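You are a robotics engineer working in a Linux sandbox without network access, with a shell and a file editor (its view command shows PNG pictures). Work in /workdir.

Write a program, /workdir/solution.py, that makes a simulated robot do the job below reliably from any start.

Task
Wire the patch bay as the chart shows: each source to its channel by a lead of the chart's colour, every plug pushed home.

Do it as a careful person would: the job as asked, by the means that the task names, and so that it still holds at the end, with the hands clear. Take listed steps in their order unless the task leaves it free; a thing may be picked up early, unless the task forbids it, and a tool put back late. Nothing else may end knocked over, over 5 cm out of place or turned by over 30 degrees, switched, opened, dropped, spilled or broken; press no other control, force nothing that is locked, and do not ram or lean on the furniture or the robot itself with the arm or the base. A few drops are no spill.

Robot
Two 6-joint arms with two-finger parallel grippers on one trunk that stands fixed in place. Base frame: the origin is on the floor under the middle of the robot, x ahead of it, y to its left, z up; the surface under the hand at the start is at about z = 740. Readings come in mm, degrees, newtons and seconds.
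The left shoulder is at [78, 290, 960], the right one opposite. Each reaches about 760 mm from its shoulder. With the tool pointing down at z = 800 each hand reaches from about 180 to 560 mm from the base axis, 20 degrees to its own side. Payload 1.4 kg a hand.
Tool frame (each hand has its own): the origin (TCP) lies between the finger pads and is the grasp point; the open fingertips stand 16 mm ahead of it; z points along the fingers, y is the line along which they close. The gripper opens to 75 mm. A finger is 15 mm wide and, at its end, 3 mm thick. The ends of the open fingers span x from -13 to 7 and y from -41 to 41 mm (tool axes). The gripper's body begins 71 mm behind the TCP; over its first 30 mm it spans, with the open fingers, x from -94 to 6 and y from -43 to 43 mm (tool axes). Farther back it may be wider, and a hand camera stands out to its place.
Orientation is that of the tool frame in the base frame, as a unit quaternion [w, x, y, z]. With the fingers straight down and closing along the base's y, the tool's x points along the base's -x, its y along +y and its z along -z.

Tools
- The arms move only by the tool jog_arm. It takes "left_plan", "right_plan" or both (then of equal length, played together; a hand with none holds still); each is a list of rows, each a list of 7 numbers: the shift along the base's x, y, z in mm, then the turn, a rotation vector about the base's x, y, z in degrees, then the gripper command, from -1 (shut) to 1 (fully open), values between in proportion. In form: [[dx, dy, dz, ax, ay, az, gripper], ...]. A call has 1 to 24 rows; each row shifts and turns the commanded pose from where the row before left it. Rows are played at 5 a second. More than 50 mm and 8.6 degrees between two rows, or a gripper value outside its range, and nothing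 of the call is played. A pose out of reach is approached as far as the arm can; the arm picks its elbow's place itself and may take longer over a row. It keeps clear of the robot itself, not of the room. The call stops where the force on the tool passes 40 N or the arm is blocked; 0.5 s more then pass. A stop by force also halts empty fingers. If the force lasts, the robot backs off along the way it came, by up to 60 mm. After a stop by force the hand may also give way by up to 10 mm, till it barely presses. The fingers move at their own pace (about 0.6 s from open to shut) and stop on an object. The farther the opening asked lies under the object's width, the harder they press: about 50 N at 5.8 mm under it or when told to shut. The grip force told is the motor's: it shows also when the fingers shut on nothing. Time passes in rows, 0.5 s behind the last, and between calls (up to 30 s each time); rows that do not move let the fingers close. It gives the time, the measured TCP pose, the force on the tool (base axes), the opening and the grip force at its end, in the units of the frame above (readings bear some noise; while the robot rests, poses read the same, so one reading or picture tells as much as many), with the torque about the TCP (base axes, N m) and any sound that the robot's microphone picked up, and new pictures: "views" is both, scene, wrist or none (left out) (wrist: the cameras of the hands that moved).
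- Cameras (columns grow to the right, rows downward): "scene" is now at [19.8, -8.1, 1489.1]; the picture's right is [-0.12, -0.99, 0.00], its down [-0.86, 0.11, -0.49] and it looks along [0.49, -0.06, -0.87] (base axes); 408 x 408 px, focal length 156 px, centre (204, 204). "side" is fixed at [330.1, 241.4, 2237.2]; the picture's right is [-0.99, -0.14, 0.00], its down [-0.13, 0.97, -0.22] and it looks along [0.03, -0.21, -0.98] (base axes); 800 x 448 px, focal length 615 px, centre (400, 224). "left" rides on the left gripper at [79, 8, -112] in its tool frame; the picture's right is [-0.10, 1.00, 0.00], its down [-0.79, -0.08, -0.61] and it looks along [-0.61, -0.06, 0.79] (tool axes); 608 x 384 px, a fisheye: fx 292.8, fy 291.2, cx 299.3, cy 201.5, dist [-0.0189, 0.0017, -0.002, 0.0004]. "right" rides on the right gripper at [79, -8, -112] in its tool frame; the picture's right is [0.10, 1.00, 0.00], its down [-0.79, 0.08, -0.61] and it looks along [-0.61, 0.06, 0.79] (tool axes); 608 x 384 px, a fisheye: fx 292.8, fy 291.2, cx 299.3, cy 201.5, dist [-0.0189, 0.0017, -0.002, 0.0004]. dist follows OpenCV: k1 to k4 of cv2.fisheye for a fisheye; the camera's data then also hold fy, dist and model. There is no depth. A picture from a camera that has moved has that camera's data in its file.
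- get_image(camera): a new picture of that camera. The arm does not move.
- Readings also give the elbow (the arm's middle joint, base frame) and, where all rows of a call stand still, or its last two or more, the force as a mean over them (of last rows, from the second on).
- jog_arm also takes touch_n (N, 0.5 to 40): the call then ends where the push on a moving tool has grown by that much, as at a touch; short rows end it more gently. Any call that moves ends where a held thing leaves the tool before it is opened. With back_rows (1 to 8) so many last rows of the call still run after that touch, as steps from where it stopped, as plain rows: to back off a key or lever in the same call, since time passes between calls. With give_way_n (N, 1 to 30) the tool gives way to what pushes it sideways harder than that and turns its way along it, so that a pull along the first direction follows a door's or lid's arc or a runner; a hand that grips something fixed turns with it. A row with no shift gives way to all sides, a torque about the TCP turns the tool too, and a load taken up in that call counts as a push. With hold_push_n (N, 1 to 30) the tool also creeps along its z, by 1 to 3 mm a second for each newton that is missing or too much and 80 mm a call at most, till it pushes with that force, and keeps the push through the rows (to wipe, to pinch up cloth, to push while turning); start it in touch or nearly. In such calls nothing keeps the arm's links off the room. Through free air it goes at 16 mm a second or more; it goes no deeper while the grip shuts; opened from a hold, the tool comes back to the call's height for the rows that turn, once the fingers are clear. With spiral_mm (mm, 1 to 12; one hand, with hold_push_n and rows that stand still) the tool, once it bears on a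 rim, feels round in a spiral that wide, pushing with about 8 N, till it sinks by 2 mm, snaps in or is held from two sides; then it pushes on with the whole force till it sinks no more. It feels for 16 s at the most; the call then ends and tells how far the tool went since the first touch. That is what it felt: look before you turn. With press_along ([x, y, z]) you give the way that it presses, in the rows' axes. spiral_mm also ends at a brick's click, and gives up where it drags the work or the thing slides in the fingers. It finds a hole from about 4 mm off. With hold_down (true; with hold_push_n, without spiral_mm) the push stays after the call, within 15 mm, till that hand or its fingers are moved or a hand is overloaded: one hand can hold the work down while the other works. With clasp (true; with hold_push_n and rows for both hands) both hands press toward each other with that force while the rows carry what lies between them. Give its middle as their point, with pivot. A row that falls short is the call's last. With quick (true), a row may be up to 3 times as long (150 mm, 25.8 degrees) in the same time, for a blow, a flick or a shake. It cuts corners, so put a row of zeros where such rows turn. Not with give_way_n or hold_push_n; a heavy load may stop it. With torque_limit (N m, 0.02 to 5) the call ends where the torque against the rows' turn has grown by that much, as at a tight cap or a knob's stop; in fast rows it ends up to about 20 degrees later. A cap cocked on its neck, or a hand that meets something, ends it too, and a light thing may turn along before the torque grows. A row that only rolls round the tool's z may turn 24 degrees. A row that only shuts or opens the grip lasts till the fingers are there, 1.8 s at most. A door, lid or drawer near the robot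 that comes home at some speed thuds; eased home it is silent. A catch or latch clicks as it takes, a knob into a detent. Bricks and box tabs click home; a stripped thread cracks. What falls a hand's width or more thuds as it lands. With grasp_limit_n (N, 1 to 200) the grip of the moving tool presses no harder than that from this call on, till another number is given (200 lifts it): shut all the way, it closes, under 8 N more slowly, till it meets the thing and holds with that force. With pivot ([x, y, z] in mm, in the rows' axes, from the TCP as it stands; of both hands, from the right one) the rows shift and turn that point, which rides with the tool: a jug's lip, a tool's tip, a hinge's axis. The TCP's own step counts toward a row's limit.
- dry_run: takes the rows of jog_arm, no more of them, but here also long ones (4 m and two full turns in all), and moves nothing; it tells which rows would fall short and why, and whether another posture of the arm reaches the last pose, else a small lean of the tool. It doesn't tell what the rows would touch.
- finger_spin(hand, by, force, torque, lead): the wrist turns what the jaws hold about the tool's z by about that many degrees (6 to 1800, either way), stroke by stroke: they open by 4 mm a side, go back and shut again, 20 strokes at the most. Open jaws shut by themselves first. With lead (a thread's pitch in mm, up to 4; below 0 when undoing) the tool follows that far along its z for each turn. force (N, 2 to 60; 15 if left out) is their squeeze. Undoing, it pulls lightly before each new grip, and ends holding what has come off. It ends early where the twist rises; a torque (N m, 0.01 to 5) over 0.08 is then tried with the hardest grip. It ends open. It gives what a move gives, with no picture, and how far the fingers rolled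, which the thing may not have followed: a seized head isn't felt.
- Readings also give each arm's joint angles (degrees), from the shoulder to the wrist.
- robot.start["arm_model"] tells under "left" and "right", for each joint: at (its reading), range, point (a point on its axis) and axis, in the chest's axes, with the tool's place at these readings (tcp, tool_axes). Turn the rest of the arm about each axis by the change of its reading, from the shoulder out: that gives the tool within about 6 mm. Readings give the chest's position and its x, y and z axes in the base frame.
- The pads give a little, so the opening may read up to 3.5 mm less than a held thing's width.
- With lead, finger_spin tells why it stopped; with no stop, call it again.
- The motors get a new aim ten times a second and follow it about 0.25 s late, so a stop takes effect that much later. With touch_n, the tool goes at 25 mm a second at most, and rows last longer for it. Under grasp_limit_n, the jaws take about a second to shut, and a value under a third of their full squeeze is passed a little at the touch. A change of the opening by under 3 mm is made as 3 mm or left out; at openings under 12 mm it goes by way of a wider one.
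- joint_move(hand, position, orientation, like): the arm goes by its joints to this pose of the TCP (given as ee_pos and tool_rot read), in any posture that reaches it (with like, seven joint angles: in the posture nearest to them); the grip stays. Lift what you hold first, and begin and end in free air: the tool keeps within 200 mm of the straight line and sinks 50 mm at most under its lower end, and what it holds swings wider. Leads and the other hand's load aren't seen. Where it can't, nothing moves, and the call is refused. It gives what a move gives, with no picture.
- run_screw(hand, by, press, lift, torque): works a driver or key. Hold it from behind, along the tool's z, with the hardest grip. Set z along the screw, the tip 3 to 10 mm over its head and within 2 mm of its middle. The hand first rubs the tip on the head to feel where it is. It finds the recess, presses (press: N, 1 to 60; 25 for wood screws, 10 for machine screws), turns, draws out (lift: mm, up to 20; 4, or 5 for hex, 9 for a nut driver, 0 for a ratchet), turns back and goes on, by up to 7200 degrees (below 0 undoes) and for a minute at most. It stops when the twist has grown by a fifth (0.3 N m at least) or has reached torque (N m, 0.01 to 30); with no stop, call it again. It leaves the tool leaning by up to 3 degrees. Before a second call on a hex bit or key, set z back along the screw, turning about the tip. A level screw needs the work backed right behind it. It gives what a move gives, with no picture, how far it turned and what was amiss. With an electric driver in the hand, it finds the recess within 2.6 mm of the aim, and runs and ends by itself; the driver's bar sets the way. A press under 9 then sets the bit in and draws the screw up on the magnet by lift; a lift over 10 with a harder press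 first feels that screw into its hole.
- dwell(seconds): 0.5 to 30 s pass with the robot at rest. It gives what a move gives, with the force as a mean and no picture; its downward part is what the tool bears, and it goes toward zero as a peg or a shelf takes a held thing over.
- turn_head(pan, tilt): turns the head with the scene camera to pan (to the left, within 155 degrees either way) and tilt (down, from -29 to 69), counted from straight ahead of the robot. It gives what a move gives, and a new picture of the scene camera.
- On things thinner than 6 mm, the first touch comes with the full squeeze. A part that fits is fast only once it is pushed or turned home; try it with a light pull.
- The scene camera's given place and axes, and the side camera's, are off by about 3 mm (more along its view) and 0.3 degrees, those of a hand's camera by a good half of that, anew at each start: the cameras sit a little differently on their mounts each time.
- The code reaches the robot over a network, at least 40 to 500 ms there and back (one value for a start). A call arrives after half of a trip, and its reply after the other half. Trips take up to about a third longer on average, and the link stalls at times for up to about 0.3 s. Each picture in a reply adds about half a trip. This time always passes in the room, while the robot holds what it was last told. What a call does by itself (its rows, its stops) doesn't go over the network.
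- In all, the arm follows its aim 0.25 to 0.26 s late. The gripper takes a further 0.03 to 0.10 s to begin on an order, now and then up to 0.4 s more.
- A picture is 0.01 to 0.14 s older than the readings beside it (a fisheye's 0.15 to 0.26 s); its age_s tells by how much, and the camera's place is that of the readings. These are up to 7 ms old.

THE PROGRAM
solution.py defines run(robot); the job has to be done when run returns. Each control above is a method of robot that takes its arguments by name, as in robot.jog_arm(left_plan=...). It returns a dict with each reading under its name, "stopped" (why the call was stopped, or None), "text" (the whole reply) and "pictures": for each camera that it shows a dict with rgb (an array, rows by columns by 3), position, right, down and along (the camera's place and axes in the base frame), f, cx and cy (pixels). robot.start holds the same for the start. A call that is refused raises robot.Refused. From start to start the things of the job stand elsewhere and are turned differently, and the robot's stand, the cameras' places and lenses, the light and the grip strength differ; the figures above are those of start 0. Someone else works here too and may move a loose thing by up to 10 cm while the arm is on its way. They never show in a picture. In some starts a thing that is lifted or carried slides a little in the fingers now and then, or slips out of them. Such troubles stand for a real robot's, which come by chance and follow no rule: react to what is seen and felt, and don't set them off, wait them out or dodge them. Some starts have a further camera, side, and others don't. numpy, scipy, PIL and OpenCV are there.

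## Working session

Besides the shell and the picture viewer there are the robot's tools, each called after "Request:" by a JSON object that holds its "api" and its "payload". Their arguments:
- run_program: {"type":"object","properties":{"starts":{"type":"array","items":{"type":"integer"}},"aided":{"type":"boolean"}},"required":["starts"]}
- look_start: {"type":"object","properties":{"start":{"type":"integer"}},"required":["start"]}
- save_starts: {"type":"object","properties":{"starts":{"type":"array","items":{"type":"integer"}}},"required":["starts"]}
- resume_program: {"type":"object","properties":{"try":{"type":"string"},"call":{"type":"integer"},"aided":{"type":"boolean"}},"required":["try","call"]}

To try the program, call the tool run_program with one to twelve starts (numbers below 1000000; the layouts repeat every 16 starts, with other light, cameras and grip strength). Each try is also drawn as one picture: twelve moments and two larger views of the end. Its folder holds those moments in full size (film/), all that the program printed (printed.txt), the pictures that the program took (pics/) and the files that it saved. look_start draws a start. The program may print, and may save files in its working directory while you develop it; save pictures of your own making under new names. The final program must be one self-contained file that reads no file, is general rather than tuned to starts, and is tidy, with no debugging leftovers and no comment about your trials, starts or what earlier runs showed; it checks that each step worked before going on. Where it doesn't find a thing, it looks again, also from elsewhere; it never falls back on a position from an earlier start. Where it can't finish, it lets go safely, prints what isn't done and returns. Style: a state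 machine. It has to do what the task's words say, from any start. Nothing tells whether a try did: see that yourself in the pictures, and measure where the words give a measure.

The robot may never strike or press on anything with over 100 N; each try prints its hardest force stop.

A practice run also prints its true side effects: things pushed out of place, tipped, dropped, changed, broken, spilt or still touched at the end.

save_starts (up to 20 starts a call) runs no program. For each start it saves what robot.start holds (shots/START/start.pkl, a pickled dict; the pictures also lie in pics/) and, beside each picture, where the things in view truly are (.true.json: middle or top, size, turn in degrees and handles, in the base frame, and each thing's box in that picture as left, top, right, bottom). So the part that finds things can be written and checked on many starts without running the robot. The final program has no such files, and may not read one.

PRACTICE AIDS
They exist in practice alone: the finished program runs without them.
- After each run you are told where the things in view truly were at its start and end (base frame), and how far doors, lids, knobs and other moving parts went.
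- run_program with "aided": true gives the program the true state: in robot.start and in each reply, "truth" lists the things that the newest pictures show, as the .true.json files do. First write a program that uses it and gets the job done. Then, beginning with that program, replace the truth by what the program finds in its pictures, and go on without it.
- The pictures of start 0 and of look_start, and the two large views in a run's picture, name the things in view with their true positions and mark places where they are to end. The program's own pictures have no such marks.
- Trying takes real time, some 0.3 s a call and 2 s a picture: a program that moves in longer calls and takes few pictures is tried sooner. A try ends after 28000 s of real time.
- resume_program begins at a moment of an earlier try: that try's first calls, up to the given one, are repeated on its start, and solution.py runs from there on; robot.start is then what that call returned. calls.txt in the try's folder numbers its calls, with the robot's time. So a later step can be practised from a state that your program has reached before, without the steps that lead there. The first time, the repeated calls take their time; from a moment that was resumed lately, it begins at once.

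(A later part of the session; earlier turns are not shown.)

```bash
cd /workdir; cat src/j_plan.py src/k_job.py
```

```text
# ---------------------------------------------------------------------------
# Planning
# ---------------------------------------------------------------------------

Hold = collections.namedtuple("Hold", "cost arm plug grip")
Move = collections.namedtuple("Move", "cost lead jack takers hold landing")
NO_HOLD = Hold(np.inf, None, None, None)


def cheapest(options, default=None):
    return min(options, key=lambda option: option[0], default=default)


def nearness(a, b, reach):
    """From 0, for sets of points that keep `reach` apart as seen from above, to 1 where they touch."""
    return 1 - cdist(a[:, :2], b[:, :2]).min(initial=reach) / reach


def clash(new, old):
    """What it costs to lay one lead where another lies: plugs get buried, lie on cords or can be mixed up."""
    plugs, others = new.plug_points, old.plug_points
    return (6 * nearness(np.vstack([new.cord, plugs]), others, 32) + 2.5 * nearness(plugs, old.cord, 30)
            + bool(old.plugs) * (4 if old.jack is None else 1.5) * nearness(new.cord, old.cord, 15)
            + 3 * (new.colour == old.colour) * nearness(plugs, others, 90))


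class Planner(Fitter):
    """Chooses the next move.

    A plug in a source's jack bars the way to the channel beneath, so each lead goes into its
    channel first, and its other plug lies on the table until the channel under its source is filled.
    """

    # Where that plug comes to lie: its centre from the channel's jack, and its yaw.
    LANDINGS = ((-135, 95, 60), (-135, 160, 72), (-125, 235, 88))
    SHIFT_COST = 6.0
    BEAM = 1500

    def __init__(self, robot):
        super().__init__(robot)
        self.chart = []
        self.dropped = set()        # wires that have been given up
        self.table = None           # the outline of where things have been seen to lie
        self.failures = []          # holds that didn't work
        self.reaches = {}

    @property
    def wires_left(self):
        return [wire for wire in self.chart if wire.source not in self.filled and wire not in self.dropped]

    @property
    def loops(self):
        return [self.loop(wire) for wire in self.chart if wire.source in self.filled]

    def loose(self, colour):
        """The loose leads of a colour, the surest first."""
        leads = [lead for lead in self.leads if lead.colour == colour and lead.jack is None]
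        return sorted((lead for lead in leads if len(lead.plugs) == 2 or lead.plugs[0].quality > 0.7 and len(lead.cord) > 8),
                      key=lambda lead: -sum(plug.quality for plug in lead.plugs))

    def wanted(self, colour):
        return sum(wire.colour == colour and wire.channel not in self.filled for wire in self.wires_left)

    def note_table(self):
        corners = self.bay([(x, y, 0) for x in (-140, BAY_DEPTH) for y in (-BAY_LENGTH / 2, BAY_LENGTH / 2)])
        self.table = ConvexHull(np.vstack([corners] + [lead.points for lead in self.leads if len(lead.plugs) == 2])[:, :2])

    def brink(self, lead):
        """What it costs to lay a lead's plugs beyond where the table is known to be."""
        beyond = lead.plug_points[:, :2] @ self.table.equations[:, :2].T + self.table.equations[:, 2]
        return (max(beyond.max(), 0) / 15) ** 2

    # -- what the arms can do

    def takers(self, jack):
        """The arms that can plug a jack while the other holds the bay."""
        key = (jack, tuple(self.bay.origin))
        if key not in self.reaches:
            held = PLUGGING_GRIPS[0].held("red")
            poses = [self.over_jack(held, jack)] + [pose_for(held, jack_plug(self.bay, jack, "red", depth)) for depth in (-22, 30, 12)]
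            rooms = {arm: min(map(arm.room, poses)) for arm in self.arms}
            able = [arm for arm in self.arms if rooms[arm] > 0 and self.hold_pose(arm.fellow, jack, poses[-1])]
            self.reaches[key] = [arm for arm in able if rooms[arm] > 5] or able
        return self.reaches[key]

    def surroundings(self, plug):
        """Points of the other plugs and the cords round a plug."""
        parts = [np.zeros((0, 3))]
        for lead in self.leads + self.loops:
            parts.append(lead.cord[np.linalg.norm(lead.cord - plug.boot, axis=1) > 25] if plug in lead.plugs else lead.cord)
            parts += [np.linspace(other.boot, other.tip, 12) + side * np.cross(UP, other.axis)
                      for other in lead.plugs if other is not plug for side in (-5, 5)]
        points = np.vstack(parts)
        return points[np.linalg.norm((points - plug.centre)[:, :2], axis=1) < 70]

    def best_hold(self, arm, plug, grips, around=np.zeros((0, 3))):
        """The best of some grips for a plug on the table."""
        best = NO_HOLD
        for grip in grips:
            if grip.cost >= best.cost:
                break
            pose = grip.on(plug)
            room = arm.room(pose)
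            if room < 2 or arm.room(self.hover(pose)) < 0 or self.hand_clearance(pose) < 6:
                continue
            cost = grip.cost + max(1 - room / 10, 0) + 2 * np.clip(1 - finger_clearance(plug, grip, around) / 6, 0, 1.5)
            cost += sum(0.7 + 1.5 * (old.grip is grip) for old in self.failures if old.arm is arm and old.plug.gap(plug) < 25)
            best = cheapest([best, Hold(cost, arm, plug, grip)])
        return best

    def holds(self, lead):
        """For each arm, the best way to take a lead so that it can be plugged in."""
        around = {plug: self.surroundings(plug) for plug in lead.plugs}
        return {arm: cheapest((self.best_hold(arm, plug, PLUGGING_GRIPS, around[plug]) for plug in lead.plugs), NO_HOLD)
                for arm in self.arms}

    # -- the order of work

    def landings(self, wire):
        """Ways in which a lead may lie when one plug is in the wire's channel."""
        for (x, y, yaw), side in itertools.product(self.LANDINGS, (1, -1)):
            centre = self.bay([x, JACKS[wire.channel, 1] + side * y, PLUG_RADIUS])
            yield self.half_plugged(wire.channel, Plug(wire.colour, centre, self.bay.axes @ heading(side * yaw)))

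    def move(self, lead, holds, jack, takers, landing=None, extra=0.0):
        """The move that brings a lead to a jack; without a hold, the lead must be shifted for the takers first."""
        hold = cheapest((holds[arm] for arm in takers), NO_HOLD)
        if hold.cost > self.SHIFT_COST:
            return Move(self.SHIFT_COST + extra + 50 * (not takers), lead, jack, takers, None, landing)
        return Move(hold.cost + extra, lead, jack, takers, hold, landing)

    def options(self):
        """All moves that may come up, each with what it uses up, what bars it and what it leaves on the table."""
        wires, held, options, stock = self.wires_left, PLUGGING_GRIPS[0].held("red"), [], {}
        for colour in COLOURS:
            known = self.loose(colour)
            known = known[:max(sum(len(lead.plugs) == 2 for lead in known), self.wanted(colour))]
            unknown = [Lead(colour, [], np.zeros((0, 3))) for _ in range(self.wanted(colour) - len(known))]
            stock[colour] = {lead: self.holds(lead) for lead in known + unknown}
        for wire in wires:
            bars, loop = [other for other in wires if other.channel == wire.source + COLUMNS], self.loop(wire)
            for half in [lead for lead in self.leads if lead.jack == wire.channel]:
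                options.append((self.move(half, self.holds(half), wire.source, self.takers(wire.source)), [half], bars, loop))
            for half in [] if wire.channel in self.filled else self.landings(wire):
                plug = half.plugs[0]
                swung = [Plug(plug.colour, plug.centre, heading(plug.yaw + swing)) for swing in (-15, 15)]
                cost = np.mean([min([self.best_hold(arm, plug, PLUGGING_GRIPS).cost for arm in self.takers(wire.source)]
                                    + [self.SHIFT_COST]) for plug in swung])
                options.append((Move(0.0, half, wire.source, None, None, None), [half], bars, loop))
                takers = [arm for arm in self.takers(wire.channel) if self.hanging(arm, held, plug.tip, 35)]
                for lead, holds in stock[wire.colour].items():
                    extra = cost + self.brink(half) + 2 * (len(lead.plugs) == 1)
                    options.append((self.move(lead, holds, wire.channel, takers, plug, extra), [wire, lead], [], half))
        present = [lead for leads in stock.values() for lead in leads] + self.loops
        present += [lead for lead in self.leads if lead.jack is not None]
        return options, present + [wire for wire in wires if wire.channel not in self.filled]

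    def next_move(self):
        """The first move of the cheapest order that a beam search finds, or None if there is none."""
        options, present = self.options()
        if not options:
            return None
        things = list(dict.fromkeys(present + [left for *_, left in options]))
        uses, bars, leaves = (np.array([[thing in group for thing in things] for group in groups], np.float32)
                              for groups in zip(*[(used, barred, [left]) for _, used, barred, left in options]))
        clashes = {new: [clash(new, old) + 0.3 * (None not in (new.jack, old.jack)) if isinstance(old, Lead) else 0.0
                         for old in things] for new in {left for *_, left in options}}
        prices = np.array([clashes[left] for *_, left in options], np.float32) * (1 - uses)
        laid = np.array([isinstance(thing, Lead) and not thing.plugs for thing in things])
        prices += 0.4 * np.outer([move.hold is None and move.landing is not None for move, *_ in options], laid)
        base = np.array([move.cost for move, *_ in options])
        states = np.array([[thing in present for thing in things]], np.float32)
        costs, firsts = np.zeros(1), None
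        while True:
            rows, columns = np.nonzero((states @ uses.T == uses.sum(1)) & (states @ bars.T == 0))
            if not len(rows):
                return None if firsts is None else options[firsts[0]][0]
            totals = costs[rows] + base[columns] + (states @ prices.T)[rows, columns]
            order = np.argsort(totals, kind="stable")[:6 * self.BEAM]
            following = states[rows[order]] - uses[columns[order]] + leaves[columns[order]]
            keep = np.sort(np.unique(np.packbits(following > 0, axis=1), axis=0, return_index=True)[1])[:self.BEAM]
            firsts = columns[order[keep]] if firsts is None else firsts[rows[order[keep]]]
            states, costs = following[keep], totals[order[keep]]

    # -- shifting a lead to where it can be taken

    def spots(self, lead, takers):
        """Ways to lay a lead along the lane, best first, in which the takers can pick up its first plug."""
        others, spots = [other for other in self.leads + self.loops if other is not lead], []
        for x, y, yaw in itertools.product((-150, -125, -100), range(-420, 421, 30), range(-120, 121, 20)):
            plug = Plug(lead.colour, self.bay([x, y, PLUG_RADIUS]), self.bay.axes @ heading(yaw))
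            if lead.jack is not None:
                laid = self.half_plugged(lead.jack, plug)
                if plug.gap(jack_plug(self.bay, lead.jack, lead.colour)) > 220:
                    continue
            elif abs(yaw) >= 40:
                back = -np.sign(yaw)
                last = Plug(lead.colour, self.bay([self.LANE + 10, y + back * 290, PLUG_RADIUS]), back * self.bay.axes[:, 1])
                laid = Lead(lead.colour, [plug, last], cord_between(plug, last))
            else:
                continue
            pose = PLUGGING_GRIPS[0].on(plug)
            room = max(min(arm.room(pose), arm.room(self.hover(pose))) for arm in takers)
            if room > 3 and self.hand_clearance(pose) > 12:
                alone = Lead(lead.colour, [plug], np.zeros((0, 3)))
                cost = sum(clash(alone, other) + 0.25 * clash(laid, other) for other in others)
                spots.append((cost + self.brink(laid) + 2 * max(1 - room / 15, 0), laid))
        return sorted(spots, key=lambda spot: spot[0])

    def best_spot(self, arm, held, spots):
        """The first of the spots that an arm can serve with a plug held so."""
        for cost, laid in spots:
            pose = pose_for(held, laid.plugs[0])
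            if (min(arm.room(pose), arm.room(pose.nudged(45 * UP))) > 3 and self.hand_clearance(pose) > 12
                    and all(self.hanging(arm, held, last.tip, 35) for last in laid.plugs[1:])):
                return cost, laid
        return np.inf, None

    def hold_for_shift(self, lead, takers):
        """The best way to take a lead so that it can be laid down again for the takers."""
        spots, holds = self.spots(lead, takers), []
        for arm, plug, flipped in itertools.product(self.arms, lead.plugs, (False, True)):
            grips = [grip for grip in PLAIN_GRIPS if (abs(grip.swing) > 90) == flipped]
            hold = self.best_hold(arm, plug, grips, self.surroundings(plug))
            if hold.grip:
                holds.append(hold._replace(cost=hold.cost + self.best_spot(arm, hold.grip.held(lead.colour), spots)[0]))
        return cheapest(holds, NO_HOLD)


# ---------------------------------------------------------------------------
# The job, as a state machine
# ---------------------------------------------------------------------------

State = enum.Enum("State", "FIND_BAY READ_CHART SEARCH PLAN PICK CARRY SHIFT ENTER SEAT CHECK REGRIP INSPECT RECOVER FINISH")


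class Job(Planner):
    """Each state is a method that does one step, checks it and names the next state."""

    HANDLING = (State.PICK, State.CARRY, State.SHIFT, State.ENTER, State.SEAT, State.CHECK, State.REGRIP)
    MOST_SETBACKS = 70
    MOST_TRIES = 9                  # moves toward one jack
    # Places in the bay's frame from which the table is searched: first these, then those of the next row.
    SEARCH_POINTS = (((-110, -80), (-130, -320), (20, -340), (170, -340), (-110, 110), (-130, 320), (20, 340), (170, 340)),
                     ((-60, -440), (100, -450), (260, -320), (-170, -180), (-170, 200), (-60, 480), (100, 480), (260, 340)))

    def __init__(self, robot):
        super().__init__(robot)
        self.state = State.FIND_BAY
        self.failed_state = None
        self.setbacks = 0
        self.counts = collections.Counter()
        self.current = None         # the move that is under way
        self.shifting = False
        self.mates = {}             # where the free plug of a lead in a jack is expected
        self.arm = self.right
        self.jack = None            # the jack that is being worked on

    def run(self):
        while self.state is not State.FINISH:
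            try:
                self.state = getattr(self, self.state.name.lower() + "_state")()
            except (Setback, self.arm.robot.Refused) as setback:
                print(f"{self.state.name}: {setback}")
                self.setbacks += 1
                if self.state is not State.RECOVER:
                    self.failed_state = self.state
                self.state = State.RECOVER if self.setbacks < self.MOST_SETBACKS else State.FINISH
        self.finish()

    def again(self, *what):
        """Count one more try at something."""
        self.counts[what] += 1
        return self.counts[what]

    # -- getting to know the place

    def find_bay_state(self):
        if self.again("bay") > 4:
            return State.FINISH
        self.find_bay()
        self.calibrate()
        return State.READ_CHART

    def read_chart_state(self):
        if self.again("chart") > 3:
            return State.FINISH
        readings = []
        for view in self.chart_views():
            chart = read_chart(view, self.bay)
            if chart is not None and chart in readings:
                self.chart = chart
                return State.SEARCH
            readings.append(chart)
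        raise Setback("no two pictures of the chart gave the same reading")

    def all_found(self):
        return all(sum(len(lead.plugs) == 2 for lead in self.loose(colour)) >= self.wanted(colour) for colour in COLOURS)

    def search_state(self):
        """Look over the table, and again at every plug that was seen without its fellow."""
        turn_by = (0, 35, -35)[(self.again("search") - 1) % 3]
        for points in self.SEARCH_POINTS:
            for x, y in points:
                if self.all_found():
                    break
                self.survey(self.bay([x, y, 0]), yaw=turn_by)
            for lead in sorted(self.leads, key=lambda lead: -lead.plugs[0].quality):
                for yaw in (turn_by, turn_by + 40):
                    if lead in self.leads and lead.jack is None and len(lead.plugs) == 1 and not self.all_found():
                        self.survey(lead.plugs[0].boot - 25 * lead.plugs[0].axis, yaw=yaw)
        if self.table is None:
            self.note_table()
        return State.PLAN

    def find_mate(self, jack, expected):
        """Find the free plug of the lead that is in a jack: a plug of its colour that wasn't lying there before."""
        colour, anchor = self.filled[jack], jack_plug(self.bay, jack, self.filled[jack])
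        self.leads = [lead for lead in self.leads if lead.jack != jack]
        before = list(self.leads)
        lane = [self.bay([self.LANE, JACKS[jack, 1] + y, 0]) for y in (0, 200, -200)]
        lane.sort(key=lambda point: np.linalg.norm(point - expected))
        for yaw, point in [(0, expected), (35, expected), (-35, expected)] + list(itertools.product((0, 35, -35), lane)):
            self.survey(point, self.arm if yaw == 0 else None, yaw)
            found = []
            for lead in self.leads:
                for plug in lead.plugs:
                    if (lead.jack is None and lead.colour == colour and plug.gap(anchor) < CORD_LENGTH + 50
                            and not any(old.has(plug) and len(old.plugs) + (old.jack is not None) == 2 for old in before)):
                        doubt = np.linalg.norm(plug.centre - expected) / 100 + 4 * (1 - plug.quality) + 2 * (len(lead.plugs) - 1)
                        found.append((doubt, lead, plug))
            doubt, lead, plug = cheapest(found, (np.inf, None, None))
            if doubt < (2.2 if point is expected else 4.5):
                self.leads = [old for old in self.leads if old is not lead] + [self.half_plugged(jack, plug)]
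                return True
        return False

    # -- choosing

    def wire_of(self, jack):
        return next(wire for wire in self.chart if jack in wire[:2])

    def plan_state(self):
        for wire in self.wires_left:
            if wire.channel in self.filled and not any(lead.jack == wire.channel for lead in self.leads):
                expected = self.mates.get(wire.channel, self.bay([self.LANE, JACKS[wire.channel, 1], 0]))
                if not self.find_mate(wire.channel, expected) and self.again("mate", wire) > 1:
                    self.dropped.add(wire)
                return State.PLAN
        move = self.next_move()
        if move is None:
            return State.INSPECT
        if self.again("move", move.jack) > self.MOST_TRIES or not move.takers:
            self.dropped.add(self.wire_of(move.jack))
            return State.PLAN
        if not move.lead.plugs:
            self.again("move", move.jack)
            return State.SEARCH
        self.shifting, self.failed_state = move.hold is None, None
        self.current = move._replace(hold=self.hold_for_shift(move.lead, move.takers)) if self.shifting else move
        if np.isinf(self.current.hold.cost):
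            self.forget(move.lead)
            return State.PLAN
        self.arm, self.jack = self.current.hold.arm, move.jack
        return State.PICK

    def forget(self, lead, point=None):
        """Drop what is known of a lead, and look for it where it was or near a point."""
        self.leads = [other for other in self.leads if other is not lead]
        self.look_for(lead.jack, lead.plug_points.mean(0) if point is None else point)

    def look_for(self, channel, point):
        """Look near a point for a loose lead, or note to look there for the free plug of the lead in a channel."""
        if channel in self.filled:
            self.mates[channel] = point
            return
        for yaw in (0, 35):
            self.survey(point, yaw=yaw)
            if self.all_found():
                break

    # -- moving a plug

    def pick_state(self):
        lead, (_, arm, plug, grip) = self.current.lead, self.current.hold
        raised = nearness(Lead(plug.colour, [plug], lead.cord).plug_points, self.surroundings(plug), 9) > 0
        self.pick(arm, plug, grip, raised)
        self.leads = [other for other in self.leads if other is not lead]
        return State.SHIFT if self.shifting else State.CARRY

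    def carry_state(self):
        arm, move = self.arm, self.current
        end = self.over_jack(arm.held, move.jack)
        if move.lead.jack is None:
            self.carry(arm, move.lead.points.mean(0), move.landing.tip)
            self.lay(arm, move.landing, end, look=True)
            self.mates[move.jack] = move.landing.centre
        else:
            self.bring(arm, end, look=True)
        return State.ENTER

    def shift_state(self):
        """Lay the held lead down where an arm that reaches its jack can take it well."""
        arm, lead = self.arm, self.current.lead
        _, laid = self.best_spot(arm, arm.held, self.spots(lead, self.current.takers))
        if laid is None:
            raise Setback("there is no place to lay the lead")
        above = pose_for(arm.held, laid.plugs[0]).nudged(45 * UP)
        if lead.jack is None:
            start = lead.points.mean(0) if self.failed_state is None else arm.pose(arm.held.boot)
            self.carry(arm, start, laid.plugs[1].tip)
            self.lay(arm, laid.plugs[1], above, rest=0)
        else:
            self.bring(arm, above, rest=0)
        self.put_down(arm, laid.plugs[0])
        if lead.jack is None:
            self.survey(laid.plug_points.mean(0))
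        self.forget(lead, laid.plugs[0].centre)
        return State.PLAN

    # -- plugging in

    def enter_state(self):
        self.enter(self.arm, self.jack)
        return State.SEAT

    def seat_state(self):
        self.seat(self.arm, self.jack)
        return State.CHECK

    def view_jack(self, arm, jack, aside=0.0):
        """Look at a jack from over it, or from so far to one side."""
        pose = self.over_jack(PLUGGING_GRIPS[0].held("red"), jack)
        further = pose.nudged(self.bay.axes @ [-10, aside, 15])
        self.travel(arm, further if arm.room(further) > 0 else pose, look=True, opening=23.0)
        self.see_bay(arm, anew=True)

    def check_state(self):
        """Let go, and see from above whether the plug is home; if it stays hidden, go by what the hand saw."""
        arm, jack, wire = self.arm, self.jack, self.wire_of(self.jack)
        depth = None
        if arm.held is not None:
            self.release(arm)
            self.see_bay(arm, anew=True)
            depth = self.depth_seen(arm.view, jack, wire.colour)
        for aside in (0, -45, 45):
            if not depth:
                self.view_jack(arm, jack, aside)
                depth = self.depth_seen(arm.view, jack, wire.colour)
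                if depth == 0:
                    self.filled.pop(jack, None)
                    print(f"CHECK: {jack_name(jack)} is empty")
                    self.look_for(wire.channel, self.bay([-80, JACKS[jack, 1], 0]))
                    return State.PLAN
        self.filled[jack], self.depths[jack] = wire.colour, depth or self.depths[jack]
        barred = jack - COLUMNS in self.filled
        if self.depths[jack] < self.HOME_DEPTH and not barred and self.again("seat", jack) <= 3:
            return State.REGRIP
        return State.PLAN

    def regrip_state(self):
        self.regrip(self.arm, self.jack, self.filled[self.jack], self.depths[self.jack])
        return State.SEAT

    def inspect_state(self):
        """Look at all the plugs once more, and go back to any that doesn't seem to be home."""
        if self.again("inspect") > 4:
            return State.FINISH
        readings = collections.defaultdict(list)
        for column in range(0, COLUMNS, 2):
            for arm in self.takers(column)[:1]:
                self.view_jack(arm, column)
                for jack, colour in self.filled.items():
                    depth = self.depth_seen(arm.view, jack, colour) if abs(jack % COLUMNS - column) <= 3 else None
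                    if depth is not None:
                        readings[jack].append(depth)
        for jack, depths in readings.items():
            if len(depths) > 1 and sorted(depths)[len(depths) // 2] < self.HOME_DEPTH and self.takers(jack):
                self.depths[jack] = float(np.median(depths))
                if self.again("revisit", jack) <= 2:
                    self.arm, self.jack = self.takers(jack)[0], jack
                    return State.CHECK
        return State.FINISH

    # -- setbacks and the end

    def recover_state(self):
        """Get the hands free of whatever they bear on, and go on from what is true now."""
        arm, failed = self.arm, self.failed_state
        if failed not in self.HANDLING:
            return failed
        arm.relax()
        if self.holder is not None:
            self.let_go_bay()
        if failed in (State.SEAT, State.CHECK, State.REGRIP):
            self.release(arm)
            return State.CHECK
        move, holding = self.current, arm.held is not None and arm.width > 9
        self.failures.append(move.hold)
        if holding and failed is State.ENTER:
            back = -self.bay.axes[:, 0]
            arm.follow(arm.pose.nudged(25 * back), arm.pose.nudged(30 * back + 50 * UP), speed=15)
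            if self.again("enter", move.jack) % 2:
                arm.move(self.over_jack(arm.held, move.jack), look=True)
                return State.ENTER
        if holding and failed is not State.SHIFT:
            return State.SHIFT
        if holding and self.again("drop", self.counts["move", move.jack], move.jack) <= 2:
            self.drop_gently(arm)
        where = arm.pose(move.hold.grip.held("red").boot) * [1, 1, 0] + TABLE_Z * UP
        arm.held = None
        arm.grip(max(arm.opening, 26.0))
        arm.follow(arm.pose.nudged(max(TABLE_Z + 120 - arm.pose.origin[2], 0) * UP), speed=20, rest=0)
        self.forget(move.lead, None if failed is State.PICK else where)
        return State.PLAN

    def drop_gently(self, arm):
        """Lower the held plug to the table in the lane, and let go."""
        y = self.bay.inverse(arm.pose.origin)[1]
        for yaw in sorted(range(-180, 180, 20), key=lambda yaw: abs(wrap(yaw - yaw_of(arm.pose.axes @ arm.held.axis)))):
            spot = Plug(arm.held.colour, self.bay([self.LANE, y, PLUG_RADIUS]), heading(yaw))
            pose = pose_for(arm.held, spot)
            if arm.room(pose) > 0 and self.hand_clearance(pose) > 6:
                return self.put_down(arm, spot)

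    def finish(self):
        """Leave both hands clear, and tell what isn't done."""
        for arm in self.arms:
            try:
                arm.relax()
                if arm.held is not None and arm.width > 9:
                    self.drop_gently(arm)
                self.step_aside(arm)
            except (Setback, arm.robot.Refused) as setback:
                print(f"FINISH: {setback}")
        faults = [] if self.chart else ["the bay and its chart couldn't be read"]
        for wire in self.chart:
            for jack in wire[:2]:
                if jack not in self.filled:
                    faults.append(f"{jack_name(jack)} lacks its {wire.colour} plug")
                elif self.depths[jack] < self.HOME_DEPTH:
                    faults.append(f"the plug in {jack_name(jack)} isn't home")
        print("Not done: " + "; ".join(faults) if faults else "The bay is wired as the chart shows.")


def run(robot):
    Job(robot).run()
```

```bash
cd /workdir; cat src/c_plug.py src/d_bay.py
```

```text
# ---------------------------------------------------------------------------
# Plugs: outline fit
# ---------------------------------------------------------------------------

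def outline(eye, centre, axis, ends, radii, count):
    """Closed outline, as seen from eye, of cones given by arrays of centres and axes.

    Gives the points and, for each, how far round it lies from the side facing the eye.
    """
    offset = eye - centre
    level = np.sum(offset * axis, -1, keepdims=True)
    across = offset - level * axis
    distance = np.maximum(np.linalg.norm(across, axis=-1, keepdims=True), max(radii) + 0.5)
    near = unit(across)
    side = np.cross(axis, near)
    limb = np.arccos(np.mean(radii) / distance)
    arc = np.linspace(1, -1, count + 2)[1:-1]
    run = np.linspace(0, 1, count)
    rear = np.where(level < ends[0], np.pi - arc * (np.pi - limb), arc * limb)
    front = np.where(level > ends[1], np.pi + arc * (np.pi - limb), -arc * limb)
    angle = np.concatenate([rear, -limb + 0 * run, front, limb + 0 * run], -1)
    share = np.concatenate([0 * run, run, 0 * run + 1, run[::-1]])
    station = ends[0] + share * (ends[1] - ends[0])
    radius = radii[0] + share * (radii[1] - radii[0])
    spokes = np.cos(angle)[..., None] * near[..., None, :] + np.sin(angle)[..., None] * side[..., None, :]
    return centre[..., None, :] + station[:, None] * axis[..., None, :] + radius[:, None] * spokes, angle


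def outward(uv):
    """Outward normals of closed pixel outlines."""
    tangent = np.roll(uv, -1, -2) - np.roll(uv, 1, -2)
    normal = unit(np.stack([tangent[..., 1], -tangent[..., 0]], -1))
    sense = np.sum(normal * (uv - uv.mean(-2, keepdims=True)), (-1, -2), keepdims=True)
    return normal * np.sign(sense)


def plug_edges(view, centre, axis, count):
    """Pixels, normals (leading out of the colour) and weights of the outlines of body, black boot and cord's start."""
    eye, half, end = view.camera.origin, PLUG_HALF - 0.5, -PLUG_HALF - BOOT_LENGTH
    behind = np.sum((eye - centre) * axis, -1, keepdims=True) < 0
    body, angle = outline(eye, centre, axis, (-half, half), (PLUG_RADIUS - 0.2,) * 2, count)
    boot, _ = outline(eye, centre, axis, (end, -PLUG_HALF), BOOT_RADII[::-1], count // 2)
    cord, _ = outline(eye, centre, axis, (end - 3, end), (CORD_RADIUS,) * 2, count // 2)
    body, boot, cord = map(view.project, (body, boot, cord))
    weights = [1.0 * (np.cos(angle) > -0.7), behind * np.repeat([0.0, 0.6, 0.6, 0.6], count // 2),
               behind * np.repeat([0.0, 0.7, 2.0, 0.7], count // 2)]
    return (np.concatenate([body, boot, cord], -2), np.concatenate([outward(body), -outward(boot), outward(cord)], -2),
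            np.concatenate(weights, -1))


def edge_strength(view, colour, uv, normal, reach):
    """How sharply the plug's colour ends at the pixels of an outline."""
    chroma = view.chroma(colour)
    return np.maximum(sample(chroma, uv - reach * normal) - sample(chroma, uv + reach * normal), 0) / 80


class Plug:
    """A plug's body centre and the direction of its pin."""

    def __init__(self, colour, centre, axis, quality=0.0):
        self.colour, self.centre, self.axis, self.quality = colour, np.array(centre, float), unit(axis), quality

    @property
    def tip(self):
        return self.centre + (PLUG_HALF + PIN_LENGTH) * self.axis

    @property
    def boot(self):
        return self.centre - (PLUG_HALF + BOOT_LENGTH) * self.axis

    @property
    def yaw(self):
        return yaw_of(self.axis)

    def gap(self, other):
        return float(np.linalg.norm(self.centre - other.centre))

    def moved(self, frame):
        return Plug(self.colour, frame(self.centre), frame.axes @ self.axis, self.quality)


def fit_plug(view, guess, across, spread, search=None):
    """Fit a plug's outline to the picture.

    The five unknowns are shifts along the axis, along `across` and square to both (mm), and
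    swings of the axis toward those two (degrees). `spread` is how far each may plausibly be
    from the guess; `search` gives, for each, the values to try first.
    """
    colour = guess.colour
    side = unit(across - np.dot(across, guess.axis) * guess.axis)
    frame = np.array([guess.axis, side, np.cross(guess.axis, side)])
    spread = np.array(spread, float)

    def pose(x):
        return guess.centre + x[..., :3] @ frame, unit(guess.axis + np.radians(x[..., 3:]) @ frame[1:])

    def refine(x):
        count, quality = 14, 0.0
        for reach in (3.0, 2.0, 1.5, 1.5, 1.25):
            uv, normal, weight = plug_edges(view, *pose(x + np.vstack([np.zeros(5), 0.1 * np.eye(5)])), count)
            slope = (np.sum((uv[1:] - uv[0]) * normal[0], -1) / 0.1).T
            offsets = np.arange(-reach, reach + 0.01, 0.25)
            strength = edge_strength(view, colour, uv[0] + offsets[:, None, None] * normal[0], normal[0], 1.0)
            peak = strength.max(0)
            crest = np.maximum(strength - 0.75 * peak, 0) + 1e-9
            error = offsets @ crest / crest.sum(0)
            usable = weight[0] * view.shows(uv[0])
            trust = usable * np.minimum(peak / 0.2, 1) / (1 + (error / (0.5 * reach)) ** 2) / 0.5 ** 2
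            hessian = slope.T @ (slope * trust[:, None]) + np.diag(spread ** -2)
            x = x + np.linalg.solve(hessian, slope.T @ (trust * error) - x / spread ** 2)
            quality = np.sum(usable * np.minimum(peak / 0.15, 1) * np.exp(-error ** 2)) / weight[0].sum()
        return quality - 0.005 * np.sum((x / spread) ** 2), quality, x

    starts = np.zeros((1, 5))
    if search is not None:
        trials = np.array(list(itertools.product(*search)), float)
        uv, normal, weight = plug_edges(view, *pose(trials), 6)
        strength = np.sqrt(edge_strength(view, colour, uv, normal, 2.0))
        score = np.sum(weight * strength, -1) / weight.sum(-1) - 0.003 * np.sum((trials / spread) ** 2, -1)
        starts = trials[np.argsort(-score)[:3]]
    _, quality, best = max(map(refine, starts), key=lambda result: result[0])
    return Plug(colour, *pose(best), quality)


# ---------------------------------------------------------------------------
# The patch bay
# ---------------------------------------------------------------------------

class Panel:
    """The look of the bay's front, by which the bay's pose is found in a picture.

    At first it is a drawing of the jacks; later it is put together from pictures, so that the
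    labels serve as well when the jacks are filled.
    """

    LEFT, TOP = 212, 98             # bay coordinates of the first pixel; a pixel is 1 mm
    SHAPE = (92, 425)

    def __init__(self):
        points = self.grid(0, 0)
        distance = np.linalg.norm(points[:, :, None] - JACKS, axis=-1).min(-1)
        self.texture = np.clip((distance - JACK_RING_RADIUS) / 2 + 0.5, 0, 1).astype(np.float32)
        self.patches = [(int(self.TOP - z) - 11, int(self.LEFT - y) - 13, 23, 27) for _, y, z in JACKS]

    def grid(self, rows, columns, step=1):
        """Bay coordinates of the texture's pixels and of so many more all round."""
        y, z = np.meshgrid(self.LEFT - np.arange(-columns, self.SHAPE[1] + columns, step),
                           self.TOP - np.arange(-rows, self.SHAPE[0] + rows, step))
        return np.stack([0.0 * y, y, z], -1)

    def learn(self, sightings):
        """Make the texture from views and the bay's pose in each, preferring the closest."""
        total, weights = 0.0, 1e-12
        for view, bay in sightings:
            points = bay(self.grid(0, 0))
            uv, ray = view.project(points), points - view.camera.origin
            weight = view.clear(uv) * (100 * (ray @ bay.axes[:, 0]) / np.sum(ray * ray, -1)) ** 6
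            shade = sample(view.layer("grey"), uv)
            total, weights = total + weight * shade / np.median(shade[weight > 0]), weights + weight
        self.texture = (total / weights).astype(np.float32)
        self.patches = self.patches[:len(JACKS)] + [
            (row, int(self.LEFT - y) + start, 13, 21)
            for y in JACKS[:COLUMNS, 1] for row in (3, 77) for start in (-20, 0)]

    def search(self, view, guess, depths, yaws, rolls, reach):
        """Coarse poses of the bay, best first, within reach (up and sideways, mm) of those tried."""
        def detail(image):
            image = np.log(np.maximum(image, 0) + 0.15 * np.median(image) + 1e-3)
            return np.clip(cv2.GaussianBlur(image, (0, 0), 1.2) - cv2.GaussianBlur(image, (0, 0), 4), -0.3, 0.3)

        template, points, found = detail(self.texture[::3, ::3].copy()), self.grid(*reach, step=3), []
        for depth, yaw, roll in itertools.product(depths, yaws, rolls):
            bay = guess.nudged(depth * guess.axes[:, 0], guess.axes @ [roll, 0, yaw])
            image = detail(sample(view.layer("grey"), view.project(bay(points))))
            _, score, _, (column, row) = cv2.minMaxLoc(cv2.matchTemplate(image, template, cv2.TM_CCOEFF_NORMED))
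            found.append((score, bay.nudged(bay.axes @ [0, reach[1] - 3 * column, reach[0] - 3 * row])))
        return [bay for _, bay in sorted(found, key=lambda item: -item[0])]

    def matches(self, view, bay, reach):
        """The patches' middles in the bay's frame, the pixels where they show, and their numbers."""
        uv = view.project(bay(self.grid(reach, reach)))
        image, clear = sample(view.layer("grey"), uv), view.clear(uv)
        points, seen, numbers = [], [], []
        for number, (row, column, height, width) in enumerate(self.patches):
            score = cv2.matchTemplate(image[row:row + height + 2 * reach, column:column + width + 2 * reach],
                                      self.texture[row:row + height, column:column + width], cv2.TM_CCOEFF_NORMED)
            _, best, _, (x, y) = cv2.minMaxLoc(score)
            if best < 0.8 or min(x, y) == 0 or max(x, y) == 2 * reach:
                continue
            if not clear[row + y:row + y + height, column + x:column + x + width].all():
                continue
            fine = [(a - c) / min(2 * (a - 2 * b + c), -1e-6) for a, b, c in (score[y, x - 1:x + 2], score[y - 1:y + 2, x])]
            point = np.array([0.0, self.LEFT - column - (width - 1) / 2, self.TOP - row - (height - 1) / 2])
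            points.append(point)
            seen.append(point - [0, x + fine[0] - reach, y + fine[1] - reach])
            numbers.append(number)
        return np.reshape(points, (-1, 3)), view.project(bay(np.reshape(seen, (-1, 3)))), np.array(numbers, int)

    def fit(self, view, guess):
        """The bay's pose near a guess, and the numbers of the patches that agree with it."""
        bay, agreeing = guess, np.zeros(0, int)
        for reach, scale in ((9, 2.0), (5, 0.7), (3, 0.35)):
            points, uv, numbers = self.matches(view, bay, reach)
            if len(points) < 5:
                return guess, np.zeros(0, int)
            for widening in (4, 2, 1, 1):
                steps = [bay.nudged(x[:3], x[3:]) for x in np.vstack([np.zeros(6), 0.05 * np.eye(6)])]
                pixels = np.array([view.project(step(points)) for step in steps])
                error, slope = uv - pixels[0], (pixels[1:] - pixels[0]).reshape(6, -1).T / 0.05
                trust = np.repeat(1 / (1 + np.sum(error ** 2, -1) / (scale * widening) ** 2), 2) / 0.3 ** 2
                drift = np.concatenate([guess.origin - bay.origin, turn_vector(guess.axes @ bay.axes.T)])
                prior = np.repeat([15.0, 2.0], 3) ** -2
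                x = np.linalg.solve(slope.T @ (slope * trust[:, None]) + np.diag(prior),
                                    slope.T @ (trust * error.ravel()) + prior * drift)
                bay = bay.nudged(x[:3], x[3:])
            agreeing = numbers[np.linalg.norm(uv - view.project(bay(points)), axis=-1) < 0.9]
        return bay, agreeing

    def best_fit(self, view, guesses):
        return max((self.fit(view, guess) for guess in guesses), key=lambda result: len(result[1]))

    def locate(self, view, guess):
        """The bay's pose in a picture, also if it has been pushed aside; None if it doesn't show."""
        bay, agreeing = self.best_fit(view, [guess] + self.search(view, guess, (-12, 0, 12), (-3, 0, 3), (-2, 0, 2), (18, 24))[:2])
        if len(agreeing) < 16:
            wider = self.search(view, guess, range(-105, 106, 15), range(-15, 16, 5), (-2, 0, 2), (24, 135))
            bay, agreeing = self.best_fit(view, [bay] + wider[:6])
        shifted = [bay.nudged(columns * JACK_PITCH * bay.axes[:, 1]) for columns in (0, -1, 1, -2, 2)]
        bay, agreeing = self.best_fit(view, shifted)
        return bay if len(agreeing) >= 10 else None


def jack_plug(bay, jack, colour, depth=PIN_LENGTH):
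    """A plug in line with a jack, its tip so far in."""
    return Plug(colour, bay(JACKS[jack] + [depth - PIN_LENGTH - PLUG_HALF, 0, 0]), bay.axes[:, 0])


def jack_name(jack):
    return f"source {jack + 1}" if jack < COLUMNS else f"channel {jack - COLUMNS + 1}"


def upright(bay):
    """The nearest pose in which the bay stands on the table."""
    middle = bay([0, 0, 60])
    return Frame([middle[0], middle[1], TABLE_Z], turn([0, 0, yaw_of(bay.axes[:, 1]) - 90]))


def calibrate(arms, sightings, bay):
    """Set the arms' joint offsets so that all sightings (arm, joints, bay seen from the tool) agree.

    Gives the bay's pose and how far the sightings still differ, in mm.
    """
    def unpack(x):
        return bay.nudged([x[0], x[1], 0], [0, 0, x[2]]), dict(zip(arms, x[3:].reshape(-1, 6)))

    def residuals(x):
        true, offsets = unpack(x)
        rows = [x[3:] / np.tile([1.0, 0.7, 0.7, 2.0, 2.0, 2.0], len(arms))]
        for arm, joints, seen in sightings:
            error = true.inverse @ arm.chain.pose(joints + offsets[arm]) @ seen
            rows += [error([0, 0, 50]) / 3 - [0, 0, 50 / 3], turn_vector(error.axes) / 0.6]
        return np.concatenate(rows)

    result = least_squares(residuals, np.zeros(3 + 6 * len(arms)), loss="soft_l1", f_scale=2.0)
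    bay, offsets = unpack(result.x)
    for arm in arms:
        arm.offsets = offsets[arm]
    misses = result.fun[6 * len(arms):].reshape(-1, 6)[:, :3] * 3
    return bay, np.linalg.norm(misses, axis=1)
```

```bash
cd /workdir; cat src/e_table.py src/f_chart.py src/g_grip.py
```

```text
# ---------------------------------------------------------------------------
# What lies on the table
# ---------------------------------------------------------------------------

def bay_hides(bay, eye, points):
    """Which points lie in, or from the eye behind, the bay and the plugs that stand out of it."""
    eye, points = bay.inverse(eye), bay.inverse(points)
    hidden = np.zeros(points.shape[:-1], bool)
    for low, high in (((0, -BAY_LENGTH / 2, -10), (400, BAY_LENGTH / 2, BAY_HEIGHT)),
                      ((-2 * PLUG_HALF, JACKS[-1, 1], ROW_HEIGHTS[1]), (0, JACKS[0, 1], ROW_HEIGHTS[0]))):
        ends = (np.array([low, high]) - eye) / (points - eye + 1e-6)[..., None, :]
        hidden |= ends.min(-2).max(-1) < np.minimum(ends.max(-2).min(-1), 1)
    return hidden


def table_shows(view, bay, points, slant=60.0):
    """Which points of the table the picture shows, and steeply enough."""
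    steep = unit(view.camera.origin - points)[..., 2] > np.cos(np.radians(slant))
    return steep & view.clear(view.project(points)) & ~bay_hides(bay, view.camera.origin, points)


def tint(view, colour):
    """How clearly each pixel has a lead's colour rather than the table's, from 0 to 1."""
    if "tint " + colour not in view.layers:
        layer = view.layer(colour)
        small = np.clip(cv2.resize(layer, None, fx=0.25, fy=0.25, interpolation=cv2.INTER_AREA) * 255, 12, 255)
        table = cv2.resize(cv2.medianBlur(small.astype(np.uint8), 21), layer.shape[::-1]) / np.float32(255)
        view.layers["tint " + colour] = np.clip((layer - table - 0.03) / 0.25, 0, 1)
    return view.layers["tint " + colour]


def strands(view, colour):
    """How clearly each pixel belongs to something narrow of a lead's colour, from 0 to 1."""
    if "strands " + colour not in view.layers:
        layer = view.layer(colour)
        around = cv2.medianBlur(np.clip(layer * 160 + 100, 0, 255).astype(np.uint8), 19) / np.float32(160) - 100 / 160
        contrast = np.minimum(layer - around - 0.02, 2 * layer + 0.25 * (colour == "blue"))
        view.layers["strands " + colour] = np.clip(contrast / 0.22, 0, 1) * view.layers["clear"]
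    return view.layers["strands " + colour]


def lying_plug(view, guess, search=None):
    """Fit a plug that lies on the table."""
    return fit_plug(view, guess, np.cross(UP, guess.axis), (8, 8, 0.3, 15, 3), search)


def boot_evidence(view, plug):
    """Above zero if the black boot and the cord show behind the plug rather than before it."""
    def darkest(sense):
        points = plug.centre + sense * np.outer([20.5, 23, 25.5], plug.axis)
        return np.log(sample(view.layer("grey"), view.project(points)).mean() + 10)

    def cord(sense):
        points = (plug.centre - 2 * UP + sense * np.array([33, 37, 41, 45])[:, None, None] * plug.axis
                  + np.outer(np.arange(-5, 6), np.cross(UP, plug.axis)))
        return sample(strands(view, plug.colour), view.project(points)).max(1).mean()

    return darkest(1) - darkest(-1) + 1.5 * (cord(-1) - cord(1))


def find_plugs(view, bay, slant=60.0):
    """The plugs that a picture shows lying on the table."""
    step, eye = 1.5, view.camera.origin
    reach = (eye[2] - TABLE_Z) * np.tan(np.radians(slant))
    xs, ys = np.arange(max(eye[0] - reach, 200), min(eye[0] + reach, 800), step), eye[1] + np.arange(-reach, reach, step)
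    grid = np.stack(np.meshgrid(xs, ys, TABLE_Z + PLUG_RADIUS), -1)[:, :, 0]
    uv, shown = view.project(grid), table_shows(view, bay, grid, slant)
    x, y = np.meshgrid(*[np.arange(-18, 19) * step] * 2)
    yaws, plugs = np.arange(0, 180, 15), []
    for colour in COLOURS:
        image, scores = sample(tint(view, colour), uv) * shown, []
        for c, s, _ in map(heading, yaws):
            along, across = np.abs(c * x + s * y), np.abs(c * y - s * x)
            body, ends = (along < 15) & (across < 5.5), (along > 19) & (along < 26) & (across < 6)
            scores.append(cv2.filter2D(image, -1, body / body.sum() - 0.3 * ends / ends.sum()))
        score, best = np.max(scores, 0), np.argmax(scores, 0)
        for _ in range(12):
            at = np.unravel_index(score.argmax(), score.shape)
            if score[at] < 0.45:
                break
            plug = Plug(colour, grid[at], heading(yaws[best[at]]))
            plug = lying_plug(view, plug)
            evidence = boot_evidence(view, plug)
            plug = lying_plug(view, Plug(colour, plug.centre, plug.axis * np.sign(evidence)))
            offset = grid - grid[at]
            along = offset @ heading(yaws[best[at]])
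            score[(np.abs(along) < 26) & (np.sum(offset ** 2, -1) - along ** 2 < 11 ** 2)] = 0
            whole = table_shows(view, bay, plug.centre + np.outer([-20, 20], plug.axis), slant + 3).all()
            if whole and plug.quality > 0.6 and abs(evidence) > 0.25 and not any(plug.gap(other) < 10 for other in plugs):
                plugs.append(plug)
    return plugs


def trace_cord(view, plug):
    """Follow a plug's cord over the table, as far as a cord is long."""
    step, bends = 9.0, np.arange(-36, 37, 6.0)
    own = strands(view, plug.colour)
    cover = 0.4 * np.max([strands(view, colour) for colour in COLOURS] + [1 - view.layers["clear"]], 0)
    image = cv2.GaussianBlur(np.maximum(own, cover), (0, 0), 0.7)
    paths, yaws, scores = plug.boot[None, None], np.array([plug.yaw + 180]), np.zeros(1)
    for count in range(int(CORD_LENGTH / step)):
        yaws = yaws[:, None] + bends
        stride = step * np.stack([np.cos(np.radians(yaws)), np.sin(np.radians(yaws)), 0 * yaws - 0.18 * (count < 3)], -1)
        points = paths[:, None, None, -1] + stride[:, :, None] * np.array([[0.33], [0.67], [1.0]])
        gains = sample(image, view.project(points)).mean(-1) - 0.25 * (bends / 36) ** 2
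        scores, ends = (scores[:, None] + gains).ravel(), points[:, :, -1].reshape(-1, 3)
        order = np.argsort(-scores)[:400]
        _, distinct = np.unique(np.column_stack([ends[order, :2] // 3, yaws.ravel()[order] // 12]), axis=0, return_index=True)
        keep = order[np.sort(distinct)[:60]]
        paths = np.concatenate([paths[keep // len(bends)], ends[keep, None]], 1)
        yaws, scores = yaws.ravel()[keep], scores[keep]
    return paths[0], sample(own, view.project(paths[0]))


class Lead:
    """A lead as it lies or will lie: its plugs on the table, points along its cord, and the jack that holds one end."""

    def __init__(self, colour, plugs, cord, jack=None, slant=0.0):
        self.colour, self.plugs, self.cord, self.jack, self.slant = colour, plugs, cord, jack, slant

    @property
    def plug_points(self):
        return np.reshape([np.linspace(plug.boot, plug.tip, 9) for plug in self.plugs], (-1, 3))

    @property
    def points(self):
        return np.vstack([self.cord, self.plug_points])

    def has(self, plug):
        return self.colour == plug.colour and any(plug.gap(own) < 28 for own in self.plugs)


def find_leads(view, bay):
    """The leads in a picture; a plug whose cord doesn't lead to another makes a lead by itself."""
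    plugs = find_plugs(view, bay)
    traces = [trace_cord(view, plug) for plug in plugs]

    def miss(a, b):
        path, strength = traces[a]
        return np.linalg.norm(path[-3:] - plugs[b].boot, axis=1).min() + 60 * max(0.6 - strength.mean(), 0)

    def slant(members):
        return max(np.degrees(np.arccos(unit(view.camera.origin - plug.centre)[2])) for plug in members)

    pairs = sorted((min(miss(a, b), miss(b, a)), a, b) for a, b in itertools.combinations(range(len(plugs)), 2)
                   if plugs[a].colour == plugs[b].colour)
    leads, free = [], set(range(len(plugs)))
    for distance, a, b in pairs:
        if distance < 32 and {a, b} <= free:
            free -= {a, b}
            members = [plugs[a], plugs[b]]
            leads.append(Lead(plugs[a].colour, members, traces[a if miss(a, b) < miss(b, a) else b][0], slant=slant(members)))
    for a in free:
        path, strength = traces[a]
        seen = np.argmax(np.cumsum(strength - 0.5)) + 1
        if seen >= 3:
            leads.append(Lead(plugs[a].colour, [plugs[a]], path[:seen], slant=slant([plugs[a]])))
    return leads


# ---------------------------------------------------------------------------
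# The chart
# ---------------------------------------------------------------------------

Wire = collections.namedtuple("Wire", "source channel colour")


def dot_rows(dots, weights):
    """Straight, evenly spaced rows of one dot a column, best first, each from left to right."""
    rows = []
    for a, b in itertools.permutations(dots, 2):
        span = b - a
        pitch = np.linalg.norm(span) / (COLUMNS - 1)
        if pitch < 20 or span[0] < 4 * abs(span[1]):
            continue
        along, across = ((dots - a) @ np.array([unit(span), unit(span)[::-1] * [1, -1]]).T).T
        places = np.arange(COLUMNS)[:, None]
        for bow in (-0.024, -0.012, 0.0, 0.012, 0.024):
            distance = np.hypot(along - pitch * (places + bow * places * (COLUMNS - 1 - places)), 2 * across)
            if distance.min(1).max() < 0.2 * pitch:
                rows.append((weights[distance.argmin(1)].min(), tuple(distance.argmin(1))))
    return [dots[list(row)] for _, row in sorted(set(rows), reverse=True)]


def read_chart(view, bay):
    """The chart's wires, or None if it can't be read."""
    y, z = np.meshgrid(np.arange(400, -400, -1.25), np.arange(480, 80, -1.25))
    uv = view.project(bay(np.stack([0 * y + 200, y, z], -1)))
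    light = sample(view.rgb.max(-1).astype(np.float32), uv)
    paper = cv2.GaussianBlur(cv2.dilate(light, np.ones((21, 21))), (0, 0), 5) + 10
    solid = cv2.GaussianBlur(cv2.erode(1 - light / paper, cv2.getStructuringElement(cv2.MORPH_ELLIPSE, (5, 5))), (0, 0), 1.5)
    spot = (solid - cv2.GaussianBlur(solid, (0, 0), 6)) * view.clear(uv)
    rows, columns = np.nonzero((spot == cv2.dilate(spot, np.ones((11, 11)))) & (spot > 0.15))
    order = np.argsort(-spot[rows, columns])[:70]
    dots = np.column_stack([columns, rows])[order].astype(float)
    tints = [sample(np.clip(view.layer(colour) / 0.3, 0, 1), uv) for colour in COLOURS]
    shares = np.linspace(0.15, 0.85, 24)[:, None]
    for upper, lower in itertools.permutations(dot_rows(dots, spot[rows, columns][order])[:4], 2):
        if np.min(lower[:, 1] - upper[:, 1]) < 20:
            continue
        lines = upper[:, None, None] + shares * (lower[None, :, None] - upper[:, None, None])
        inked = np.array([sample(image, lines) for image in tints])
        own = inked.mean(-1)
        score = np.minimum(inked.max(0).mean(-1), 1.5 * own.max(0))
        sources, channels = linear_sum_assignment(-score)
        if score[sources, channels].min() > 0.6:
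            return [Wire(int(source), COLUMNS + int(channel), COLOURS[own[:, source, channel].argmax()])
                    for source, channel in zip(sources, channels)]
    return None


# ---------------------------------------------------------------------------
# Grips, and the room that a hand needs
# ---------------------------------------------------------------------------

PLUGGING_TILT = 42.0                # the hand leans back over the cord, so that it can push
FINGER_ENDS = np.array([(x, y, 16.0) for x in (-13, 7) for y in (-10, 10)])
HAND = np.array(
    [(x, side * half, z) for side in (-1, 0, 1) for z, half, front, back in (
        (16, 17, -13, 7), (-15, 26, -42, 7), (-48, 38, -73, 7), (-71, 45, -94, 6), (-110, 52, -94, 6), (-200, 52, -94, 0))
     for x in np.linspace(front, back, 4)]
    + [(x, y, z) for x in (40, 75, 103) for y in (-32, 0, 32) for z in (-135, -95)], float)


class Grip:
    """How the hand stands to a plug that lies on the table; with a swing, the plug turns as the fingers shut."""

    def __init__(self, tilt, roll, swing):
        self.tilt, self.roll, self.swing = tilt, roll, swing
        self.askew = abs(wrap(2 * swing) / 2)
        self.opening = 14 + 14 / np.cos(np.radians(self.askew)) + 20 * np.tan(np.radians(self.askew))
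        self.cost = (roll / 12) ** 2 + (self.askew / 18) ** 2
        axes = attitude(swing, tilt, roll)
        depth = ((FINGER_ENDS @ axes.T)[:, 2].min() + PLUG_RADIUS) / np.cos(np.radians(roll))
        ahead = np.array([9, 3, 7]) @ np.cos(np.radians([90 - tilt, tilt, swing]))
        self.tool = Frame(-turn([0, 0, swing]) @ turn([roll, 0, 0]) @ [ahead, 0, depth], axes)

    def on(self, plug):
        return Frame(plug.centre, turn([0, 0, plug.yaw])) @ self.tool

    def held(self, colour):
        """Where the plug will sit in the tool's frame."""
        return Plug(colour, np.zeros(3), heading(self.swing + 180 * (abs(self.swing) > 90))).moved(self.tool.inverse)


SWINGS = (0, 10, -10, 20, -20, 30, -30)
PLUGGING_GRIPS = sorted((Grip(PLUGGING_TILT, roll, swing) for roll in (0, 7, -7, 14, -14) for swing in SWINGS),
                        key=lambda grip: grip.cost)
PLAIN_GRIPS = sorted((Grip(tilt, roll, wrap(swing + flip)) for tilt in (20, 5, 35) for flip in (0, 180)
                      for roll in (0, 10, -10, 20, -20, 30, -30) for swing in SWINGS + (40, -40)), key=lambda grip: grip.cost)


def pose_for(held, goal):
    """The tool pose that brings a held plug to a goal, with the fingers side by side."""
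    def axes(axis, side):
        side = unit(side - axis * (side @ axis))
        return np.column_stack([axis, side, np.cross(axis, side)])

    rotation = max((axes(goal.axis, sense * np.cross(UP, goal.axis)) @ axes(held.axis, np.array([0.0, 1, 0])).T
                    for sense in (1, -1)), key=lambda rotation: -rotation[2, 2])
    return Frame(goal.centre - rotation @ held.centre, rotation)


def hanging_tip(held, axes):
    """Where, from the TCP, the tip of a held lead's other plug hangs."""
    radius, leaving = 55.0, -axes @ held.axis
    rise = np.arcsin(leaving[2])
    drop = CORD_LENGTH + radius * (np.cos(rise) - np.pi / 2 - rise) + BOOT_LENGTH + 2 * PLUG_HALF + PIN_LENGTH
    return axes @ held.boot + radius * (1 + leaving[2]) * unit(leaving * [1, 1, 0]) - drop * UP


def cord_between(first, second):
    """Points along a cord that joins two plugs in one bow."""
    t = np.linspace(0, 1, 28)[:, None]
    for handle in range(210, 0, -10):
        inner = [(plug.boot - handle * plug.axis) * [1, 1, 0] + TABLE_Z * UP for plug in (first, second)]
        curve = (1 - t) ** 3 * first.boot + 3 * t * (1 - t) * ((1 - t) * inner[0] + t * inner[1]) + t ** 3 * second.boot
        if np.linalg.norm(np.diff(curve, axis=0), axis=1).sum() < CORD_LENGTH:
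            break
    return curve


def box_clearance(points, boxes):
    """How far points keep from boxes (pairs of corners); below zero inside."""
    beyond = np.maximum(boxes[:, 0] - points[..., None, :], points[..., None, :] - boxes[:, 1])
    return np.where(beyond.max(-1) > 0, np.linalg.norm(np.maximum(beyond, 0), axis=-1), beyond.max(-1)).min(-1)


def finger_clearance(plug, grip, points):
    """How far points on the table keep from the place where the open fingers come down."""
    local = (points - plug.centre) @ turn([0, 0, plug.yaw + grip.swing])
    half = grip.opening / 2 + 4
    return box_clearance(local, np.array([[[-18, -half, -50], [12, half, 50]]])).min(initial=99.0)
```

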